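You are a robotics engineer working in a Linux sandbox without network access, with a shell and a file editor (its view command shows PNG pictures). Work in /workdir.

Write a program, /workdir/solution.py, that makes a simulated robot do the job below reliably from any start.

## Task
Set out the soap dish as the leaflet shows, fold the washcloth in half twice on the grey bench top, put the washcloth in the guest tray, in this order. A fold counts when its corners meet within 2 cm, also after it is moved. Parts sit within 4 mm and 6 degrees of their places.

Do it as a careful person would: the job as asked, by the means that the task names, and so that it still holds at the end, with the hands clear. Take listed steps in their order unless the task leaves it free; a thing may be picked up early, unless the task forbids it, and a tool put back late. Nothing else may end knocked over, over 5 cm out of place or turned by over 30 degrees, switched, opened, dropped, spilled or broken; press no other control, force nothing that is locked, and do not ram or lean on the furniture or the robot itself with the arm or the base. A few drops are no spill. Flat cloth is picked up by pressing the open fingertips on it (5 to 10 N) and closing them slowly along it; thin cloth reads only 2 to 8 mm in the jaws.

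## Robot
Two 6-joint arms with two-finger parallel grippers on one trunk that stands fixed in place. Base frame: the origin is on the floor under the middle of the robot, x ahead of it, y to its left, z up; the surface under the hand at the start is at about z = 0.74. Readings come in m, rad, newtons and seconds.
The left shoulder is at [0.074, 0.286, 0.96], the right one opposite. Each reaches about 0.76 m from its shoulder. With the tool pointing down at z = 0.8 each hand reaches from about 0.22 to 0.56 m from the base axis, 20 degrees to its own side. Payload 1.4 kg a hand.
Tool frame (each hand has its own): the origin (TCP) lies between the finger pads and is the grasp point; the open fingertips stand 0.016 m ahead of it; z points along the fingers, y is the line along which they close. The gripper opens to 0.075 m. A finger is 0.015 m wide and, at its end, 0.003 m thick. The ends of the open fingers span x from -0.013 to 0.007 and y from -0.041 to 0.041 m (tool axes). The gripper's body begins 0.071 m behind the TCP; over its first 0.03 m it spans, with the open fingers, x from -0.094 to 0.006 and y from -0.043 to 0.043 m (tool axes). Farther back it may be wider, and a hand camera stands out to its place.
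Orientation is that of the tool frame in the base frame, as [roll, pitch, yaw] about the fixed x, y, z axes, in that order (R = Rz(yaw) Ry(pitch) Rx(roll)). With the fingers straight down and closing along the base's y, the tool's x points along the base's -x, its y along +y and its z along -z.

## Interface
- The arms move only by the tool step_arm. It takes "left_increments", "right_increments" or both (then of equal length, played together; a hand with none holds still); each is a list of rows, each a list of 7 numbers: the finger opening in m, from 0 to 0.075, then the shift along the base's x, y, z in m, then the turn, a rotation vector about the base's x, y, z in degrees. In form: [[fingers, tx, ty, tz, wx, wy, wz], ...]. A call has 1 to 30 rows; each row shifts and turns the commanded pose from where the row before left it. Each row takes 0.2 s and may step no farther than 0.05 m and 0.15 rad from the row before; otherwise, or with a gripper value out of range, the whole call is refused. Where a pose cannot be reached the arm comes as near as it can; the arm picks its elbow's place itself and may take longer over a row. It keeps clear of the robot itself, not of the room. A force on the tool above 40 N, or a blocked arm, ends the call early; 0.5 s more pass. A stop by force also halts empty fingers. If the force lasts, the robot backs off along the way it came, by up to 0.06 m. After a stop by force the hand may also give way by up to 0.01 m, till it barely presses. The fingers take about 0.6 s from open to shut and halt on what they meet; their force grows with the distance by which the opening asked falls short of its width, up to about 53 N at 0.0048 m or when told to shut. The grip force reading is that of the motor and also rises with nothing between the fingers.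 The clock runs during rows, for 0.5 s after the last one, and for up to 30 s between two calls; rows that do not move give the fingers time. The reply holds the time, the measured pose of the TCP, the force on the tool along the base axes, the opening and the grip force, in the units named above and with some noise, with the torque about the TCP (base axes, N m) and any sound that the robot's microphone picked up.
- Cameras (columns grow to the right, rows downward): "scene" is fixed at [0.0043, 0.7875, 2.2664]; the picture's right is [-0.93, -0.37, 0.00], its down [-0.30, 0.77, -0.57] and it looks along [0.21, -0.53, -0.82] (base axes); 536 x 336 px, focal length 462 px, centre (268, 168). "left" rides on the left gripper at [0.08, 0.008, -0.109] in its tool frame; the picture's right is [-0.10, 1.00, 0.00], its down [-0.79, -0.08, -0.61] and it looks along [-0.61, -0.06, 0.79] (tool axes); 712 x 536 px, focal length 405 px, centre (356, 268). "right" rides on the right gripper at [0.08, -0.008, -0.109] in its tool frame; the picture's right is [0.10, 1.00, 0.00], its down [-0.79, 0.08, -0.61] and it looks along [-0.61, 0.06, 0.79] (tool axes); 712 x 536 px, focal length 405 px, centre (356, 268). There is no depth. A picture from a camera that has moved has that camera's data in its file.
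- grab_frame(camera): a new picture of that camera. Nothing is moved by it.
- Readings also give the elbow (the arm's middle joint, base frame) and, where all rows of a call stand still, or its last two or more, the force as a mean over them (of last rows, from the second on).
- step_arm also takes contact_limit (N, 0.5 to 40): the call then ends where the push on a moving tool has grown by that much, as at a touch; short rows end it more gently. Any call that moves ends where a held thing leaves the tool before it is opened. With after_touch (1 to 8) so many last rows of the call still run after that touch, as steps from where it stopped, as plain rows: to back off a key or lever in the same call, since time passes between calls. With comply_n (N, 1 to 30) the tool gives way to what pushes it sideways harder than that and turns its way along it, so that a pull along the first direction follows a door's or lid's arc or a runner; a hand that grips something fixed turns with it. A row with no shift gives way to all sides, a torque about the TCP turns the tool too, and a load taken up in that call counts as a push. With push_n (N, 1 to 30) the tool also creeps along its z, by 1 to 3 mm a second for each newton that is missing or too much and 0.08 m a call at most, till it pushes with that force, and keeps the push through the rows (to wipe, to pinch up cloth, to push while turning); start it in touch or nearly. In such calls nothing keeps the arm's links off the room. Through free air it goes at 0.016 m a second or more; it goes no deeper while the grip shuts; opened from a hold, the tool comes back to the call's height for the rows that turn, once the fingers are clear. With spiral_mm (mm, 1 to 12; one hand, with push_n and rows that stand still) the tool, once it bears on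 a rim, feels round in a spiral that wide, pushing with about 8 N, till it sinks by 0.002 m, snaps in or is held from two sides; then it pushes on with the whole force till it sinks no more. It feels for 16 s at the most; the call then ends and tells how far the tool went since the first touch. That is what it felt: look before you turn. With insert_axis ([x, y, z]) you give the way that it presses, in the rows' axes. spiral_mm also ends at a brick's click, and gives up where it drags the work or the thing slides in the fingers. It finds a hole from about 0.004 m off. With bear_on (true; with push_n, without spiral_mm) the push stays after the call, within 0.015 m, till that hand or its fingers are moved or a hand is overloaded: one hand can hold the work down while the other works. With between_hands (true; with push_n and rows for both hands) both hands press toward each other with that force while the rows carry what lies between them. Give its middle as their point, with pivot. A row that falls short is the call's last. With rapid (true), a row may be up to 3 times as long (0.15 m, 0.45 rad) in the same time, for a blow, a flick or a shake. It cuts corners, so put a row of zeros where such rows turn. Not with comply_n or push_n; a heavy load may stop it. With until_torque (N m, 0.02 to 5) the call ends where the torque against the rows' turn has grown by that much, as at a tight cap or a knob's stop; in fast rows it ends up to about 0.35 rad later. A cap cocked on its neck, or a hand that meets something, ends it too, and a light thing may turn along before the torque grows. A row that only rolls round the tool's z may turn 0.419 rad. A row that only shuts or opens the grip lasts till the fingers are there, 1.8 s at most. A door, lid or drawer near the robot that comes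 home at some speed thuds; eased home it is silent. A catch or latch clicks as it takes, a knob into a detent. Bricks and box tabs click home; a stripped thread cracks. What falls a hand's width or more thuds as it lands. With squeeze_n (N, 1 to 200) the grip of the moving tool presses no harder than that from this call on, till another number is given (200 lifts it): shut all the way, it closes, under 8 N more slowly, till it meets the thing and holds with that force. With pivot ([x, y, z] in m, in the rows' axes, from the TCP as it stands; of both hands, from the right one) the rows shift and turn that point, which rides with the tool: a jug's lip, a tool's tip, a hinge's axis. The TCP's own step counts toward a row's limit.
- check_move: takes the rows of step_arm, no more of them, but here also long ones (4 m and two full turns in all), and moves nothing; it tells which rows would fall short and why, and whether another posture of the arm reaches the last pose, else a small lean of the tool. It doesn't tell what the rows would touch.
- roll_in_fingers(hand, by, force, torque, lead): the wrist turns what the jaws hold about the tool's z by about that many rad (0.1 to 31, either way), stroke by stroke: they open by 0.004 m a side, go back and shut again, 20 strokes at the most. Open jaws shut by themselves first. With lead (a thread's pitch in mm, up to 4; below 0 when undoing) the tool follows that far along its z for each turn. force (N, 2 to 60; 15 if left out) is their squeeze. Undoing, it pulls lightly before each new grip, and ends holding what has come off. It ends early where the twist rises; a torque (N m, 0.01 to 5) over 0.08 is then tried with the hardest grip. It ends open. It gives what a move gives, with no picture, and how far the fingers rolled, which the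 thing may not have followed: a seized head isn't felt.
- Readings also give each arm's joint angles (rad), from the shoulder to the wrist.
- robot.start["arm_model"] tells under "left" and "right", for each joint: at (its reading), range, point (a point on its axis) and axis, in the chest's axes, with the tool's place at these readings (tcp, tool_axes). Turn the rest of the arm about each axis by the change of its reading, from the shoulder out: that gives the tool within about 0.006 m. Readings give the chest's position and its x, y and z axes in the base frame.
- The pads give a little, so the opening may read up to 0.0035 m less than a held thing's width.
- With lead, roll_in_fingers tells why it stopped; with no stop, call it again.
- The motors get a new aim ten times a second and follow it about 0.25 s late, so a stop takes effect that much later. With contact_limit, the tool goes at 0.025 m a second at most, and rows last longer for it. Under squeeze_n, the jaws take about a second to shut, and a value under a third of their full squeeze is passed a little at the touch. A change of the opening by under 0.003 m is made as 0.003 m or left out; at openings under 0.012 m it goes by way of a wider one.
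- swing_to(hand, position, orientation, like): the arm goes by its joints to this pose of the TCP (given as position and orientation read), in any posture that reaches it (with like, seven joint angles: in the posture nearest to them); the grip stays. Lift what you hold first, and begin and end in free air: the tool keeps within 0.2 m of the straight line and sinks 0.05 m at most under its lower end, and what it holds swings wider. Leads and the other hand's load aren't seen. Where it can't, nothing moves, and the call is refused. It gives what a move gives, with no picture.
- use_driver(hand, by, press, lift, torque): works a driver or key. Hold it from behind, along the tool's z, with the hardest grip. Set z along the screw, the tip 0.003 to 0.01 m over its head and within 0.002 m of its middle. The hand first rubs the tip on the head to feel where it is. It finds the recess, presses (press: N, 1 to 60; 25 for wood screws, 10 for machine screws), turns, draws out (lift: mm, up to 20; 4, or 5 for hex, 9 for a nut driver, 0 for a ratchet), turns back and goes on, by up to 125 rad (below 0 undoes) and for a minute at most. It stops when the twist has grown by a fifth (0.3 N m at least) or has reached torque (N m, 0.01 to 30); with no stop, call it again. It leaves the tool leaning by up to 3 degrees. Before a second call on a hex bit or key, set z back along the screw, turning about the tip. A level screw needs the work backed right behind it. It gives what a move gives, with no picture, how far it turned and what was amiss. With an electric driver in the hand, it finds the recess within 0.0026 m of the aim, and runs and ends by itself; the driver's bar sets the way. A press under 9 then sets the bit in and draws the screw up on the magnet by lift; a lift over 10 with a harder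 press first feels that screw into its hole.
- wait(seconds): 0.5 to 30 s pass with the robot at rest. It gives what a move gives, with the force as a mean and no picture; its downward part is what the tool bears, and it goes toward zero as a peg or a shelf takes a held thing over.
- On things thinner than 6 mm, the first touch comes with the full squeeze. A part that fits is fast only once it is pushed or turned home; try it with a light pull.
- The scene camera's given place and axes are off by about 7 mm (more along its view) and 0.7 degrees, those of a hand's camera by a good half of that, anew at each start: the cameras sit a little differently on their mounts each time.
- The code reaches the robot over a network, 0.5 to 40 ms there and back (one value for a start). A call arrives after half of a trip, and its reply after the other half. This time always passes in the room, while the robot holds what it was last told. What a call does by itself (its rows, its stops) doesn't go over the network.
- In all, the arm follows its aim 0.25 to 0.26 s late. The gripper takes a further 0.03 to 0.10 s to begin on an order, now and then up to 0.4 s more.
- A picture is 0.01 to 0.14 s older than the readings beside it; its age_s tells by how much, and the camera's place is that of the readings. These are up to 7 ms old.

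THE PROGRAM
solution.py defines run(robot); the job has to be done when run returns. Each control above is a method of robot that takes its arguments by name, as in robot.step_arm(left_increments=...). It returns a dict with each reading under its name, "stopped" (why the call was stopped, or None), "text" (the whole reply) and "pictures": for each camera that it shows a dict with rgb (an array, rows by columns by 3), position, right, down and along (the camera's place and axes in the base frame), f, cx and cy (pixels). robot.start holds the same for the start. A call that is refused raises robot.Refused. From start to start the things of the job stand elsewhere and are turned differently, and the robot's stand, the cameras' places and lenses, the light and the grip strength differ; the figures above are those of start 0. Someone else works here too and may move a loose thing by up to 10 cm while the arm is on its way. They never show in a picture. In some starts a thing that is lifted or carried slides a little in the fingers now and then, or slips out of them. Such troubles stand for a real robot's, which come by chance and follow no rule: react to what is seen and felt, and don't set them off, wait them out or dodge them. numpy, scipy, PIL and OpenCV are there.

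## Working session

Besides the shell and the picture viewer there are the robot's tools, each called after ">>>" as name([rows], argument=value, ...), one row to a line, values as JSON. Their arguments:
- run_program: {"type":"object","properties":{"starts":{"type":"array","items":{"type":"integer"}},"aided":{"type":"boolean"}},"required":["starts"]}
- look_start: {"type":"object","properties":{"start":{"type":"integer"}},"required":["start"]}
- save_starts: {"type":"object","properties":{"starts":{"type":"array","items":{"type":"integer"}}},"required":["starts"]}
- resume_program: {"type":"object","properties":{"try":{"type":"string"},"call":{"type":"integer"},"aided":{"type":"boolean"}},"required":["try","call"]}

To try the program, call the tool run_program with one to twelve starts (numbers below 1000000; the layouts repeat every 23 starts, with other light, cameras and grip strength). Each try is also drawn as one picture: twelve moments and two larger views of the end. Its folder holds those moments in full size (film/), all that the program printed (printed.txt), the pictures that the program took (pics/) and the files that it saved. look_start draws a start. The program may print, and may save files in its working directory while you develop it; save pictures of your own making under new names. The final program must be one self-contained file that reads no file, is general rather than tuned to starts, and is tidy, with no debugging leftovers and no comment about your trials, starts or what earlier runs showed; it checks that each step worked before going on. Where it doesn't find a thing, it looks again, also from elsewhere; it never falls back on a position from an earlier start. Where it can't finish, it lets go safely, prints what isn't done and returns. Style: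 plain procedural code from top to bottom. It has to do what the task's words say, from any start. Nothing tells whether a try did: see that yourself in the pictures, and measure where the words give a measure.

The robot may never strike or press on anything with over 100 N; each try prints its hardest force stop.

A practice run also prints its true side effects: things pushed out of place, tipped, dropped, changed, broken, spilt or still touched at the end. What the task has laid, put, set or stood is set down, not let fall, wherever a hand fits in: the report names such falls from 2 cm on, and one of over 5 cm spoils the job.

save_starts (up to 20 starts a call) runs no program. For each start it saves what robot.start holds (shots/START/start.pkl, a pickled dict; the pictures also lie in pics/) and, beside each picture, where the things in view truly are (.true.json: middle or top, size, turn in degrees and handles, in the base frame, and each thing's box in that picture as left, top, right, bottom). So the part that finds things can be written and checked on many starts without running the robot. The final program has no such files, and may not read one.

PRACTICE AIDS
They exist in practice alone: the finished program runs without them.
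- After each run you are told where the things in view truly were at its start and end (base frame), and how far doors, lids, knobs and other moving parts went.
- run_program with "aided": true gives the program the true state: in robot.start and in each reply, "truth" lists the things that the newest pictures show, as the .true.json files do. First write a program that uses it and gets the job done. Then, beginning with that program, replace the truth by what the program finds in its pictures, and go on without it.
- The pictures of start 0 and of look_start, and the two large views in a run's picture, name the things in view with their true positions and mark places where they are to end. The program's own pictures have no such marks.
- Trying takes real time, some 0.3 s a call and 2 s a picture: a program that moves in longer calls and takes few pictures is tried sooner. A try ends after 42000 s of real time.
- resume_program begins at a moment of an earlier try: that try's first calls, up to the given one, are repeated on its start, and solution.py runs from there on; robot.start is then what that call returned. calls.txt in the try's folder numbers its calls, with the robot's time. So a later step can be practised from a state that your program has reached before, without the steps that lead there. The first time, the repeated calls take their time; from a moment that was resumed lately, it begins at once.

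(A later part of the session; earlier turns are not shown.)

```bash
cd /workdir; cat src/20_see.py
```

```text
# ------------------------------------------------------------------ pictures

# Convex pieces of the finger on the tool's +y side (y from its pad), in the tool frame.
FINGER_CUTS = [(0.016, 0.0065, -0.008, 0.003), (-0.013, 0.006, -0.029, 0.007),
               (-0.052, 0.006, -0.058, 0.024), (-0.071, 0.004, -0.060, 0.025)]
APEX = np.array([0.0062, 0.0388, 0.0150])   # the corner of an open fingertip that the camera sees on top


def project(view, points):
    local = (points - view["pose"][0]) @ view["pose"][1]
    return local[..., :2] / np.maximum(local[..., 2:], 1e-3) * view["f"] + view["centre"]


def on_plane(view, pixels, z):
    rays = np.c_[(pixels - view["centre"]) / view["f"], np.ones(len(pixels))] @ view["pose"][1].T
    return view["pose"][0] + rays * ((z - view["pose"][0][2]) / np.minimum(rays[:, 2:], -1e-3))


def sample(image, pixels):
    """Interpolated values of an image at pixels given as an array of rows by columns by 2."""
    pixels = pixels.astype(np.float32)
    return cv2.remap(image, pixels[..., 0], pixels[..., 1], cv2.INTER_LINEAR, borderMode=cv2.BORDER_REPLICATE)


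def gripper_mask(view, hand, width):
    """Where the hand's own gripper hides the view."""
    mask = np.zeros(view["rgb"].shape[:2], np.uint8)
    pieces = [[(x, y, z) for x in (0.004, -0.06) for y in (-0.062, 0.062) for z in (-0.062, -0.085)]]
    for side in (-1, 1):
        cuts = [[(x, side * (width / 2 + y), z) for x in (near, far) for y in (0, thick)]
                for z, near, far, thick in FINGER_CUTS]
        pieces += [a + b for a, b in zip(cuts, cuts[1:])]
    for piece in pieces:
        pixels = project(view | {"pose": ARM[hand]["camera"]}, np.array(piece) - TIP)
        cv2.fillConvexPoly(mask, cv2.convexHull(pixels.round().astype(np.int32)), 1)
    return cv2.dilate(mask, np.ones((9, 9), np.uint8)) > 0


def make_view(picture, camera):
    rgb = np.asarray(picture["rgb"])
    view = {"camera": camera, "rgb": rgb, "f": picture["f"], "centre": np.array([picture["cx"], picture["cy"]]) - 0.5,
            "log": np.log(cv2.GaussianBlur(rgb.astype(np.float32), (0, 0), 0.8) + 6)}
    if camera in HANDS:
        view.update(q=ARM[camera]["q"], width=ARM[camera]["width"])
        return refresh(view)
    return view | {"pose": camera_pose(picture), "blind": np.zeros(rgb.shape[:2], bool)}


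def refresh(view):
    """Works out a hand camera's place with the present calibration."""
    hand = view["camera"]
    view["hand"] = tip_pose(hand, view["q"])
    view["pose"] = compose(view["hand"], ARM[hand]["camera"])
    view["blind"] = gripper_mask(view, hand, view["width"])
    return view


def look(camera):
    return make_view(ROBOT["link"].grab_frame(camera=camera)["pictures"][camera], camera)


def shade(view, weights):
    return view["log"] @ np.array(weights, np.float32)


def fingertip_pixel(view, guess):
    """The top of the dark fingertip near this pixel, if it stands out from what is behind it."""
    left, top = int(guess[0]) - 40, int(guess[1]) - 40
    patch = cv2.GaussianBlur(view["rgb"].max(2).astype(np.float32), (0, 0), 0.7)[top:top + 100, left:left + 80]
    patch = cv2.resize(patch, None, fx=4, fy=4)
    dark, light = np.percentile(patch[-60:], 15), np.median(patch[:200])
    mask = cv2.morphologyEx((patch < dark + 0.45 * (light - dark)).astype(np.uint8), cv2.MORPH_OPEN, np.ones((9, 9)))
    labels = cv2.connectedComponents(mask)[1]
    if light < 1.6 * dark + 5 or not labels[-1].any():
        return None
    rows, columns = np.nonzero(labels == np.bincount(labels[-1][labels[-1] > 0]).argmax())
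    cap = columns[rows < rows.min() + 10]
    if rows.min() < 8 or np.ptp(cap) > 50:
        return None
    return np.array([left + (cap.mean() + 0.5) / 4 - 0.5, top + rows.min() / 4 - 0.5])


def calibrate_camera(hand, views):
    """Finds how the camera sits on the gripper from where it sees the open fingertips."""
    mount, corners = ARM[hand]["camera"], APEX * [[1, -1, 1], [1, 1, 1]] - TIP
    typical = {"rgb": np.median([view["rgb"] for view in views], axis=0)}
    seen = []
    for guess in project(views[0] | {"pose": mount}, corners):
        found = [p for p in (fingertip_pixel(view, guess) for view in views + [typical]) if p is not None]
        if not found:
            return False
        seen.append(np.median(found, axis=0))

    def moved(x):
        return mount[0] + x[:3], mount[1] @ yaw_matrix(x[3])

    change = least_squares(lambda x: (project(views[0] | {"pose": moved(x)}, corners) - seen).ravel(),
                           np.zeros(4), x_scale=0.01).x
    if np.linalg.norm(change[:3]) > 0.02 or abs(change[3]) > 2 * DEG:
        return False
    ARM[hand]["camera"] = moved(change)
    return True


# ------------------------------------------------------------------ shapes of the things

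# Weights of log red, green and blue that are high on a material.
WOODY, BRIGHT, WHITE = (1, 0, -1), (1 / 3, 1 / 3, 1 / 3), (0, 0.3, 0.7)
BROWN, PINK, GREEN = (1, -0.7, -0.45), (1, -2, 1), (-1, 1.5, -0.5)
TRAY_FLOOR, DECK, POCKET_Y, WELL_Y, WELL = 0.005, 0.013, 0.100, -0.039, 0.194
X, Y, Z = np.eye(3)


def edge_points(a, b, faces, weights, radius=0.0, crease=False):
    """Points along an edge between two faces. A crease shows from every side, others only as an outline."""
    a, b = np.array(a, float), np.array(b, float)
    count = max(2, round(np.linalg.norm(b - a) / 0.004))
    return [(a + (b - a) * (i + 0.5) / count - radius * (faces[0] + faces[1]), unit(b - a), *faces,
             weights, radius, crease) for i in range(count)]


def ring_points(half, y, z, level, facing, weights, radius=0.0, trim=0.0, crease=False):
    """The four edges of a level rectangle; facing is 1 for a block and -1 for a hole."""
    points = []
    for s in (-1, 1):
        points += edge_points((s * half[0], y - half[1] + trim, z), (s * half[0], y + half[1] - trim, z),
                              (level, facing * s * X), weights, radius, crease)
        points += edge_points((trim - half[0], y + s * half[1], z), (half[0] - trim, y + s * half[1], z),
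                              (level, facing * s * Y), weights, radius, crease)
    return points


def block_points(size, weights, radius, corner):
    half = np.array(size[:2]) / 2
    points = ring_points(half, 0, size[2], Z, 1, weights, radius, corner)
    points += ring_points(half, 0, 0, -Z, 1, weights, radius, corner)
    for sx, sy in ((1, 1), (1, -1), (-1, 1), (-1, -1)):
        x, y = sx * half[0], sy * half[1]
        points += edge_points((x, y, radius), (x, y, size[2] - radius), (sx * X, sy * Y), weights, corner)
    return points


def shape(size, boxes, points, tone, period):
    names = ("point", "along", "face", "other face", "weights", "radius", "crease")
    return {"size": np.array(size), "boxes": np.array(boxes, float), "tone": tone, "period": period,
            **{name: np.array(values) for name, values in zip(names, zip(*points))}}


def tray_shape(w=0.103, n=0.142, h=0.026, wall=0.006, pocket=(0.0485, 0.030)):
    front = WELL_Y + WELL / 2
    boxes = [[(-w, -n, 0), (wall - w, n, h)], [(w - wall, -n, 0), (w, n, h)], [(-w, -n, 0), (w, wall - n, h)],
             [(-w, -n, 0), (w, n, TRAY_FLOOR)], [(-w, front, 0), (w, POCKET_Y - pocket[1], DECK)],
             [(-w, POCKET_Y + pocket[1], 0), (w, n, DECK)], [(-w, front, 0), (-pocket[0], n, DECK)],
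             [(pocket[0], front, 0), (w, n, DECK)]]
    points = ring_points((w, n), 0, 0, -Z, 1, WOODY) + ring_points(pocket, POCKET_Y, DECK, Z, -1, BRIGHT, crease=True)
    for s in (-1, 1):
        points += edge_points((s * w, -n, h), (s * w, n, h), (Z, s * X), WOODY)
        points += edge_points((s * (w - wall), wall - n, h), (s * (w - wall), n, h), (Z, -s * X), BRIGHT, crease=True)
    points += edge_points((-w, -n, h), (w, -n, h), (Z, -Y), WOODY)
    points += edge_points((wall - w, n, DECK), (w - wall, n, DECK), (Z, Y), WOODY)
    points += edge_points((wall - w, wall - n, h), (w - wall, wall - n, h), (Z, Y), BRIGHT, crease=True)
    points += edge_points((wall - w, front, DECK), (w - wall, front, DECK), (Z, -Y), BRIGHT, crease=True)
    return shape((2 * w, 2 * n, h), boxes, points, (WOODY, 0.35), 2 * np.pi)


def dish_shape(n=0.0475, w=0.029, h=0.0185, wall=0.0028, radius=0.001, corner=0.004):
    boxes = [[(-n, -w, 0), (n, w, 0.004)], [(-n, -w, 0), (wall - n, w, h)], [(n - wall, -w, 0), (n, w, h)],
             [(-n, -w, 0), (n, wall - w, h)], [(-n, w - wall, 0), (n, w, h)]]
    points = block_points((2 * n, 2 * w, h), WHITE, radius, corner)
    points += ring_points((n - wall, w - wall), 0, h, Z, -1, WHITE, radius, wall)
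    return shape((2 * n, 2 * w, h), boxes, points, None, np.pi)


def rest_shape(n=0.042, w=0.0235, h=0.022, runner=0.0078, step=0.014, slat=0.0092, pitch=0.01875, radius=0.0008):
    boxes, points = [], []
    for s in (-1, 1):
        y = s * (w - runner / 2)
        boxes.append([(-n, y - runner / 2, 0), (n, y + runner / 2, step)])
        points += [(p[0] + y * Y, *p[1:]) for p in block_points((2 * n, runner, step), BROWN, radius, radius)]
    for x in pitch * np.arange(-2, 3):
        boxes.append([(x - slat / 2, -w, step), (x + slat / 2, w, h)])
        points += [(p[0] + (x, 0, step), *p[1:]) for p in block_points((slat, 2 * w, h - step), BROWN, radius, radius)]
    return shape((2 * n, 2 * w, h), boxes, points, ((1, -0.7, -0.3), 0.2), np.pi)


def soap_shape(n=0.0372, w=0.0218, h=0.026, radius=0.0065):
    return shape((2 * n, 2 * w, h), [[(-n, -w, 0), (n, w, h)]], block_points((2 * n, 2 * w, h), PINK, radius, radius),
                 (PINK, 0.2), np.pi)


SHAPES = {"tray": tray_shape(), "dish": dish_shape(), "rest": rest_shape(), "soap": soap_shape()}
PARTS = ("dish", "rest", "soap")


# ------------------------------------------------------------------ measuring a thing by its edges

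BLOOM = 0.4   # pixels by which blur moves an edge to its dark side, for each unit of its steepness


def rays_hit(boxes, eye, points, near, far):
    """Whether the lines of sight through the points meet a box between two multiples of their length."""
    rays = points - eye + 1e-9
    a, b = (boxes[:, None, 0] - eye) / rays, (boxes[:, None, 1] - eye) / rays
    enter, leave = np.minimum(a, b).max(2), np.maximum(a, b).min(2)
    return ((enter < leave) & (leave > near) & (enter < far)).any(0)


def visible_edges(view, name, pose, others):
    """The points of a thing's edges that this view shows, with their outward normals and colour weights."""
    form = SHAPES[name]
    eye = pose[1].T @ (view["pose"][0] - pose[0])
    sight = unit(form["point"] - eye)
    normal = unit(np.cross(form["along"], sight))
    outline = (sight * form["face"]).sum(1) * (sight * form["other face"]).sum(1) < 0
    outwards = np.where(form["crease"][:, None], form["other face"], form["face"] + form["other face"])
    normal *= np.sign((normal * outwards).sum(1))[:, None]
    points = form["point"] + normal * form["radius"][:, None]
    beside = points + normal * (0.0004 + 0.45 * form["radius"][:, None])
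    if name == "dish":
        hidden = rays_hit(form["boxes"], eye, beside, 0, 1.02)
    else:
        hidden = rays_hit(form["boxes"], eye, beside + normal * 0.001, 0, 9) | rays_hit(form["boxes"], eye, beside, 0, 9)
    covered = rays_hit(form["boxes"], eye, points + 0.0004 * Z, 0, 0.995)
    shown = np.where(form["crease"], ~covered, outline & ~hidden)
    points, normal = pose[0] + points[shown] @ pose[1].T, normal[shown] @ pose[1].T
    pixels = project(view, points)
    height, width = view["blind"].shape
    free = (pixels > 4).all(1) & (pixels < [width - 5, height - 5]).all(1)
    free &= (points - view["pose"][0]) @ view["pose"][1][:, 2] > 0.03
    free[free] &= ~view["blind"][pixels[free, 1].astype(int), pixels[free, 0].astype(int)]
    for other, (position, axes) in others.items():
        boxes = SHAPES[other]["boxes"] + np.array([[-1, -1, 0], [1, 1, 1]]) * (0.0 if other == "tray" else 0.0012)
        free &= ~rays_hit(boxes, axes.T @ (view["pose"][0] - position), (points - position) @ axes, 0, 1)
    return points[free], normal[free], form["weights"][shown][free]


def edge_profiles(view, name, pose, others, reach):
    """For each visible edge point: how sharply the thing's colour ends along its normal, in steps of half
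    a pixel, how many pixels the point moves that way when the thing shifts or turns, and how far the
    brighter side seems to spill over the edge."""
    points, normals, weights = visible_edges(view, name, pose, others)
    if len(points) < 15:
        return None
    pixels = project(view, points)
    across = (project(view, points + 1e-4 * normals) - pixels) / 1e-4
    levers, directions = (points - pose[0]) @ pose[1], normals @ pose[1]
    slopes = np.c_[directions, np.cross(levers, directions)] * np.linalg.norm(across, axis=1)[:, None]
    steps = np.arange(-reach - 1.5, reach + 1.6, 0.5)
    line = pixels[:, None] + unit(across)[:, None] * steps[:, None]
    along = unit(across)[:, None, ::-1] * [1, -1]
    colours = np.mean([sample(view["log"], line + along * shift) for shift in (-2.4, -1.2, 0, 1.2, 2.4)], axis=0)
    falls = np.pad(colours[:, :-4] - colours[:, 4:], ((0, 0), (2, 2), (0, 0)))
    fall = (falls * weights[:, None]).sum(2)
    fall[sample(view["blind"].astype(np.float32), line) > 0] = 0
    return steps, fall, slopes, BLOOM * (falls * abs(weights[:, None])).sum(2) / abs(weights).sum(1)[:, None]


def edge_offsets(steps, fall, bloom, reach):
    """How far from each point the picture's edge lies, in pixels; NaN where none shows."""
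    best = np.clip((fall * np.exp(-0.5 * (steps / reach) ** 2)).argmax(1), 3, len(steps) - 4)
    before, peak, after = (fall[np.arange(len(best)), best + i] for i in (-1, 0, 1))
    offsets = steps[best] + 0.25 * np.clip((before - after) / np.minimum(before - 2 * peak + after, -1e-6), -1, 1)
    offsets -= bloom[np.arange(len(best)), best]
    return np.where((peak > 0.06) & (before > 0) & (after > 0) & (peak >= np.maximum(before, after)), offsets, np.nan)


def best_shift(view, name, pose, spread, search, others):
    """Tries all small shifts and level turns of a thing, and gives the pose at which most edges meet."""
    sight = (pose[0] - view["pose"][0]) @ pose[1]
    edges = edge_profiles(view, name, pose, others, 1.5 * search * view["f"] / np.linalg.norm(sight) + 8)
    if not edges:
        return pose
    steps, fall, slopes, _ = edges
    shifts = np.linspace(-search, search, 17)
    x, y, depth, yaw = (a.ravel() for a in np.meshgrid(shifts, shifts, np.linspace(-2, 2, 5) * spread[2],
                                                       np.linspace(-5, 5, 9) * DEG))
    moves = np.c_[np.c_[x, y, 0 * x] + np.outer(depth, sight / max(abs(sight[2]), 0.6 * np.linalg.norm(sight))),
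                  np.outer(yaw, Z)]
    index = np.clip(np.round((moves @ slopes.T - steps[0]) * 2).astype(int), 0, len(steps) - 1)
    best = moves[np.tanh(fall / 0.2)[np.arange(len(fall)), index].sum(1).argmax()]
    return compose(pose, (best[:3], turn(best[3:])))


def fit(view, name, pose, spread, search=0.006, others=None):
    """Lays a thing's edges on those of the picture, starting from a pose that is known to about spread
    (shift and turn in its own axes). Gives the pose, the share of edge points that fit and their normal
    equations, or None if too little of it shows."""
    prior, others, reach = pose, others or {}, 3.5
    if name == "tray":
        reach = max(reach, search * view["f"] / np.linalg.norm(pose[0] - view["pose"][0]))
    else:
        pose = best_shift(view, name, pose, spread, search, others)
    for reach in [max(2.5, reach * 0.7 ** i) for i in range(3 + int(np.log(reach / 2.5) / 0.357))]:
        edges = edge_profiles(view, name, pose, others, reach)
        if not edges:
            return None
        offsets = edge_offsets(*edges[:2], edges[3], reach)
        found = ~np.isnan(offsets)
        offsets, slopes = offsets[found], edges[2][found]
        away = np.r_[pose[1].T @ (pose[0] - prior[0]), turn_of(prior[1].T @ pose[1])]
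        step = np.zeros(6)
        for width in np.array([1.0, 0.5, 0.3, 0.25, 0.25]) * reach:
            weight = 1 / (1 + ((offsets - slopes @ step) / width) ** 2) ** 2 / max(1.0, reach / 4) ** 2
            normal = slopes.T @ (slopes * weight[:, None])
            step = np.linalg.solve(normal + np.diag(spread ** -2.0), slopes.T @ (weight * offsets) - away / spread ** 2)
        pose = compose(pose, (step[:3], turn(step[3:])))
    rest = offsets - slopes @ step
    near = abs(rest) < np.maximum(1.0, 0.0005 * np.linalg.norm(slopes[:, :3], axis=1))
    return {"pose": pose, "share": near.sum() / len(found), "count": len(found),
            "normal": normal, "pull": slopes.T @ (weight * rest)}


def best_fit(view, name, starts, spread, search, others, share, count):
    """The best of the fits from these starts, if it has at least this share of at least so many points."""
    fits = [fit(view, name, start, spread, search, others) for start in starts]
    dbg("fits", name, view["camera"], [f and (round(float(f["share"]), 2), f["count"]) for f in fits])
    return max((f for f in fits if f and f["share"] > share and f["count"] > count),
               key=lambda f: f["share"], default=None)


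# ------------------------------------------------------------------ searching the bench

CELL = 0.002


def grid_over(low, high, cell=CELL):
    return np.stack(np.meshgrid(*(np.arange(a, b, cell) for a, b in zip(low, high)), indexing="ij"), -1)


GRID = grid_over((0.12, -0.70), (0.86, 0.56))


def bench_margin(points):
    """How far these points lie inside the bench top's front and left edges."""
    return np.minimum(points[..., 0] - BENCH.get("front", 0.0), BENCH.get("left", 1.0) - points[..., 1])


def from_above(view, image, z, grid=GRID):
    """An image redrawn on a grid at the level z, and how well the view shows each cell."""
    points = np.dstack([grid, np.full(grid.shape[:2], z)])
    pixels = project(view, points)
    clear = np.pad(~view["blind"][2:-2, 2:-2], 2).astype(np.float32)
    rays = points - view["pose"][0]
    steep = -rays[..., 2] / np.linalg.norm(rays, axis=2)
    shown = (sample(clear, pixels) > 0.99) & (rays @ view["pose"][1][:, 2] > 0.03) & (steep > 0.3)
    return sample(image, pixels), (shown * steep ** 2).astype(np.float32)


def colourful(view):
    """How far each pixel's colour is from the bench top's grey."""
    tint = cv2.blur(view["log"] - view["log"].mean(2, keepdims=True), (3, 3))
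    some = tint[::4, ::4][~view["blind"][::4, ::4]]
    return np.linalg.norm(tint - np.median(some[np.linalg.norm(some, axis=1) <= np.percentile(np.linalg.norm(some, axis=1), 40)], axis=0), axis=2)


def evidence(views, name, level, grid):
    """For each cell, between -1 and 1: whether it looks like this thing, standing at that level."""
    form, total, weight = SHAPES[name], 0.0, 0.15
    for view in views:
        if form["tone"]:
            weights, threshold = form["tone"]
            tone, shown = from_above(view, shade(view, weights), level + form["size"][2] * 0.6, grid)
            vote = np.clip((tone - threshold) / (0.4 * threshold), -1, 1)
            if name == "rest":
                light, _ = from_above(view, shade(view, BRIGHT), level + form["size"][2] * 0.6, grid)
                usual = np.percentile(light[shown > 0], 70) if shown.any() else 0.0
                vote = np.minimum(vote, np.clip((usual - 0.35 - light) / 0.15, -1, 1))
        else:
            light, shown = from_above(view, shade(view, WHITE), level + form["size"][2], grid)
            ridge = cv2.morphologyEx(light, cv2.MORPH_TOPHAT, np.ones((6, 6), np.uint8))
            vote = cv2.dilate(np.clip(ridge / 0.07 - 1, -1, 1), np.ones((3, 3), np.uint8))
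            vote[from_above(view, colourful(view), level + form["size"][2], grid)[0] > 0.15] = -1
        total, weight = total + vote * shown, weight + shown
    return (total / weight).astype(np.float32)


def template(name, yaw):
    size = SHAPES[name]["size"]
    half = int((np.hypot(size[0], size[1]) / 2 + 0.03) / CELL)
    cells = np.stack(np.meshgrid(*[np.arange(-half, half + 1) * CELL] * 2, indexing="ij"), -1)
    outside = (abs(cells @ yaw_matrix(yaw)[:2, :2]) - size[:2] / 2).max(2)
    if name == "dish":
        on, off = abs(outside + 0.0015) < 0.002, (abs(outside + 0.0015) > 0.009) & (outside < 0.018)
    else:
        on, off = outside < 0, (outside > 0.006) & (outside < 0.022)
    return (on / on.sum() - off / off.sum()).astype(np.float32) / 2


def candidates(views, name, count, middle=(0.47, -0.05), radius=0.5, level=BENCH_Z):
    """The likeliest poses of a thing within radius of middle, best first."""
    span = radius + SHAPES[name]["size"][:2].max()
    grid = grid_over(np.maximum(np.array(middle[:2]) - span, GRID[0, 0]),
                     np.minimum(np.array(middle[:2]) + span, GRID[-1, -1]))
    votes = evidence(views, name, level, grid)
    yaws = np.arange(0, np.pi, 6 * DEG)
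    scores = np.array([cv2.filter2D(votes, -1, template(name, yaw), borderType=cv2.BORDER_CONSTANT) for yaw in yaws])
    allowed = (np.linalg.norm(grid - middle[:2], axis=2) < radius) & (bench_margin(grid) > 0)
    best, poses = np.where(allowed, scores.max(0), -1), []
    while len(poses) < count and best.max() > 0.12:
        i, j = np.unravel_index(best.argmax(), best.shape)
        poses.append(flat_pose(*grid[i, j], level, yaws[scores[:, i, j].argmax()]))
        dbg("candidate", name, best[i, j], ps(poses[-1])) if radius > 0.2 else 0
        best[np.linalg.norm(grid - grid[i, j], axis=2) < 0.04] = -1
    return poses


# ------------------------------------------------------------------ calibration

def is_calibrated(hand):
    return sum(sight["hand"] == hand for sight in SIGHTS) >= 4


def note_sight(view, name, found):
    """Keeps a measurement of a thing that lies on the bench; it is one landmark until it is moved."""
    fresh = {"place": np.r_[found["pose"][0][:2], yaw_of(found["pose"][1])]}
    sight = {"hand": view["camera"], "q": view["q"], "mark": MARKS.setdefault(name, fresh),
             "normal": found["normal"], "pull": found["pull"], "seen": compose(inverse(view["pose"]), found["pose"]),
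             "depth": 0.002 if name == "tray" else 0.008}
    SIGHTS.append(sight)
    calibrate()
    if sight["misfit"] > 40:
        dbg("new mark", name, sight["misfit"], fresh["place"], MARKS[name]["place"])
        sight["mark"] = MARKS[name] = fresh
        calibrate()


def levelled(pose, z):
    return flat_pose(pose[0][0], pose[0][1], z, yaw_of(pose[1]))


def calibrate():
    """Fits the errors of both arms, and the places of the landmarks, to all sights."""
    marks = list({id(sight["mark"]): sight["mark"] for sight in SIGHTS}.values())
    column = {id(mark): 2 * len(ERROR_SPREAD) + 3 * i for i, mark in enumerate(marks)}
    play = np.array([0.1, 0.1, 0.1, 0.25, 0.25, 0.25]) * DEG
    for lenience in (100.0, 10.0, 3.0, 1.0, 1.0):
        stiffness = np.r_[np.tile(ERROR_SPREAD ** -2.0, 2), np.ones(3 * len(marks))]
        normal = np.diag(stiffness)
        pull = -stiffness * np.r_[ARM["left"]["error"], ARM["right"]["error"], np.zeros(3 * len(marks))]
        for sight in SIGHTS:
            hand, place = sight["hand"], sight["mark"]["place"]
            tips, twists = tip_pose(hand, sight["q"], True)
            position, axes = compose(compose(tips, ARM[hand]["camera"]), sight["seen"])
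            gap = np.r_[axes.T @ (np.r_[place[:2], BENCH_Z] - position), turn_of(axes.T @ yaw_matrix(place[2]))]
            carried = np.r_[axes.T @ (twists[:3] + np.cross(twists[3:].T, position - tips[0]).T), axes.T @ twists[3:]]
            slopes = np.zeros((6, len(pull)))
            first = HANDS.index(hand) * len(ERROR_SPREAD)
            slopes[:, first:first + len(ERROR_SPREAD)] = -carried
            first = column[id(sight["mark"])]
            slopes[:3, first:first + 2], slopes[3:, first + 2] = axes.T[:, :2], axes[2]
            depth = np.r_[sight["seen"][0] @ sight["seen"][1], 0, 0, 0] * sight["depth"]
            noise = ((carried[:, :6] * play ** 2) @ carried[:, :6].T + np.outer(depth, depth)
                     + np.diag([0.0007 ** 2] * 3 + [(0.2 * DEG) ** 2] * 3))
            soften = np.linalg.inv(np.eye(6) + sight["normal"] @ noise)
            weight = soften @ sight["normal"]
            force = soften @ sight["pull"] - weight @ gap
            sight["misfit"] = force @ np.linalg.solve(weight + np.eye(6), force)
            trust = 1 / (1 + sight["misfit"] / (12 * lenience))
            normal += trust * slopes.T @ weight @ slopes
            pull += trust * slopes.T @ force
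        step = np.linalg.solve(normal, pull)
        for hand, change in zip(HANDS, step[:2 * len(ERROR_SPREAD)].reshape(2, -1)):
            ARM[hand]["error"] = ARM[hand]["error"] + change
        for mark in marks:
            mark["place"] = mark["place"] + step[column[id(mark)]:][:3]
    for name, mark in MARKS.items():
        THINGS[name] = flat_pose(*mark["place"][:2], BENCH_Z, mark["place"][2])
```

```bash
cd /workdir; cat src/30_survey.py
```

```text
# ------------------------------------------------------------------ looking round

def bearing(hand, point):
    away = point - ARM[hand]["point"][0]
    return np.arctan2(away[1], away[0])


def view_pose(hand, target, distance, axes, above):
    """The pose from which the camera sees the target at this angle above its axis."""
    place, camera_axes = ARM[hand]["camera"]
    return target - axes @ (distance * camera_axes @ [0, -np.sin(above), np.cos(above)] + place), axes


def go_look(hand, target, distance, swing=0.0, lean=-15 * DEG, side=0.0, above=6 * DEG, floor=0.85):
    """Takes a picture of the target from the free pose in reach that is most like the one asked."""
    park(OTHER[hand])
    costs, poses = [], []
    for farther in (0, -0.03, 0.04, 0.08, 0.13, 0.2, 0.3):
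        for share in (1, 0.75, 0.5, 0.25, 0):
            for more in np.arange(-20, 56, 5) * DEG:
                axes = tool_axes(bearing(hand, target) + swing * share, lean + more, side * share)
                pose = view_pose(hand, target, distance + farther, axes, above)
                if pose[0][2] >= floor and 0.16 < pose[0][0] < 0.57 and -27 * DEG < lean + more < 35 * DEG:
                    costs.append((farther / 0.06) ** 2 + ((1 - share) / 0.4) ** 2 + (more / (15 * DEG)) ** 2)
                    poses.append(pose)
    if not poses:
        return None
    costs = np.where(joints_for(hand, poses)[1] > 0.03, costs, np.inf)
    if np.isinf(costs.min()):
        return None
    travel(hand, poses[costs.argmin()], 0.86)
    return still_look(hand)


def still_look(hand):
    """A picture from the hand's camera once the arm has come to rest."""
    for _ in range(3):
        before = hand_pose(hand)
        set_grip(hand, ARM[hand]["grip"], 1)
        if miss(hand, before) < 0.0005:
            break
    return look(hand)


def nearest_hand(point):
    return min(HANDS, key=lambda hand: np.linalg.norm((point - ARM[hand]["point"][0])[:2]))


def turned_like(pose, model):
    """The pose or its half turn, whichever is more like the model."""
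    return pose if pose[1][:, 0] @ model[1][:, 0] > 0 else compose(pose, flat_pose(0, 0, 0, np.pi))


def measure(view, name, guess, radius=0.05):
    """Measures a thing that stands upright within radius of the guess; None if it doesn't show there."""
    if view is None:
        return None
    sure = is_calibrated(view["camera"])
    spread = np.r_[0.01, 0.01, 0.004, DEG, DEG, 5 * DEG] * (1 if sure else [2, 2, 4, 4, 4, 1])
    starts = [guess] + [turned_like(pose, guess) for pose in candidates([view], name, 2, guess[0], radius, guess[0][2])]
    if name == "tray" and name not in THINGS:
        starts += [compose(pose, flat_pose(0, 0, 0, np.pi)) for pose in starts]
    search = 0.02 if name == "tray" and not sure else 0.007
    others = {other: pose for other, pose in THINGS.items() if other not in (name, "tray")
              and np.linalg.norm(pose[0] - guess[0]) > 0.04}
    return best_fit(view, name, starts, spread, search, others, 0.42 if name == "rest" else 0.5, 150 if name == "tray" else 30)


def sight(hand, name, guess, distance, *angles, **options):
    """Goes to look at a thing on the bench, and notes it if it is there."""
    view = go_look(hand, guess[0] + 0.01 * UP, distance, *angles, **options)
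    found = measure(view, name, guess, 0.07)
    if found:
        note_sight(view, name, found)
    return found and view


def overview(hand, shift=0.0):
    """Pictures of this hand's half of the work place."""
    side = 1 if hand == "left" else -1
    views = [go_look(hand, np.array([x, side * y, BENCH_Z]), distance, swing * side + shift, lean, above=14 * DEG, floor=0.89)
             for x, y, distance, swing, lean in ((0.27, 0.15, 0.33, -0.3, -0.4), (0.50, 0.26, 0.43, 0.0, 0.0),
                                                 (0.55, 0.0, 0.45, 0.2, 0.1))]
    return [view for view in views if view]


def confirm(name, guess):
    """Whether the thing stands at the guess, in two pictures from different sides."""
    hand = "right" if name == "tray" else nearest_hand(guess[0])
    distance, floor = (0.32, 0.85) if name == "tray" else (0.23, 0.82)
    known = THINGS.pop(name, None), MARKS.pop(name, None), len(SIGHTS)
    if known[1] and apart(known[0], guess) < 0.01:
        THINGS[name], MARKS[name] = known[:2]
    if sight(hand, name, guess, distance, -20 * DEG, floor=floor):
        mark = MARKS[name]
        for swing in (40 * DEG, -55 * DEG):
            if sight(hand, name, THINGS[name], distance, swing, floor=floor) and MARKS[name] is mark:
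                return True
    del SIGHTS[known[2]:]
    THINGS.pop(name, None)
    MARKS.pop(name, None)
    return False


def find(name, views=()):
    """Looks for a thing on the bench: where it was, in these views, then in new ones from elsewhere."""
    if name in THINGS and confirm(name, levelled(THINGS[name], BENCH_Z)):
        return True
    for shift in (None, 0.0, 0.6, -0.6):
        if shift is not None:
            views = overview("left", shift) + overview("right", shift) + [look("scene")]
        for guess in candidates(views, name, 4) if views else []:
            if confirm(name, guess):
                return True
    return False


def bench_edge(views, axis, inner, outer, across):
    """The first long straight edge of the grey top on the way from inner to outer along this axis."""
    along = np.arange(inner, outer, np.sign(outer - inner) * CELL)
    grid = np.stack(np.meshgrid(along, np.arange(*across, CELL), indexing="ij"), -1)[..., ::1 - 2 * axis]
    total, weight = 0.0, 15.0
    for view in views:
        light, shown = from_above(view, view["log"], BENCH_Z, grid)
        grey = from_above(view, colourful(view), BENCH_Z, grid)[0] < 0.12
        shown = (shown[4:] > 0) & (shown[:-4] > 0) & grey[:-4]
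        step = np.clip((light[4:] - light[:-4]) / 0.2, -1, 1) * shown[..., None]
        total, weight = total + abs(step.sum(1)).max(1), weight + shown.sum(1)
    score = ndimage.gaussian_filter1d(total / weight, 1.5)
    peaks = (score == ndimage.maximum_filter1d(score, 15)) & (score > 0.65 * score.max())
    dbg("edge", axis, along[2:-2][peaks], score[peaks], score[:max(1, peaks.argmax() - 8)].max())
    return along[2 + peaks.argmax()]


def beside(name):
    """For each cell of the grid, about how far it lies outside a thing."""
    position, axes = THINGS[name]
    return (abs((GRID - position[:2]) @ axes[:2, :2]) - SHAPES[name]["size"][:2] / 2).max(2)


def map_bench(views):
    """Notes the bench top's edges, and the cells on which something coloured other than the known things lies."""
    total, weight = 0.0, 0.01
    for view in views:
        colour, shown = from_above(refresh(view), colourful(view), BENCH_Z + 0.005)
        total, weight = total + shown * (colour > 0.15), weight + shown
    BENCH["taken"] = (total / weight > 0.6) & (np.min([beside(name) for name in THINGS], axis=0) > 0.015)
    BENCH["front"] = bench_edge(views, 0, 0.38, 0.12, (-0.45, 0.2))
    BENCH["left"] = bench_edge(views, 1, 0.15, 0.55, (BENCH["front"] + 0.02, 0.75))


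def survey():
    """Calibrates the cameras and arms on the tray and the parts, and finds the bench top's edges."""
    views = {hand: overview(hand) for hand in HANDS}
    park("right")
    scene = look("scene")
    for hand in HANDS:
        calibrate_camera(hand, views[hand])
    if not find("tray", [refresh(view) for view in views["left"] + views["right"]] + [scene]):
        return False
    for hand, stands in (("right", ((0.30, 45, 10, 12), (0.26, 0, 10, -15), (0.28, -50, 0, 0), (0.33, -40, -25, 12))),
                         ("left", ((0.42, 0, -20, 0), (0.36, 25, -10, 12), (0.34, -35, -10, -12), (0.28, -10, 0, 0)))):
        for distance, *angles in stands:
            view = sight(hand, "tray", THINGS["tray"], distance, *np.array(angles) * DEG, floor=0.88 if hand == "left" else 0.85)
            views[hand] += [view] if view else []
    for hand in HANDS:
        calibrate_camera(hand, views[hand])
    calibrate()
    views = views["left"] + views["right"]
    map_bench(views)
    for name in PARTS:
        if not find(name, [refresh(view) for view in views] + [scene]):
            return False
    for hand in HANDS:
        for name in PARTS:
            if hand != nearest_hand(THINGS[name][0]):
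                sight(hand, name, THINGS[name], 0.25, floor=0.85)
    map_bench(views)
    return True
```

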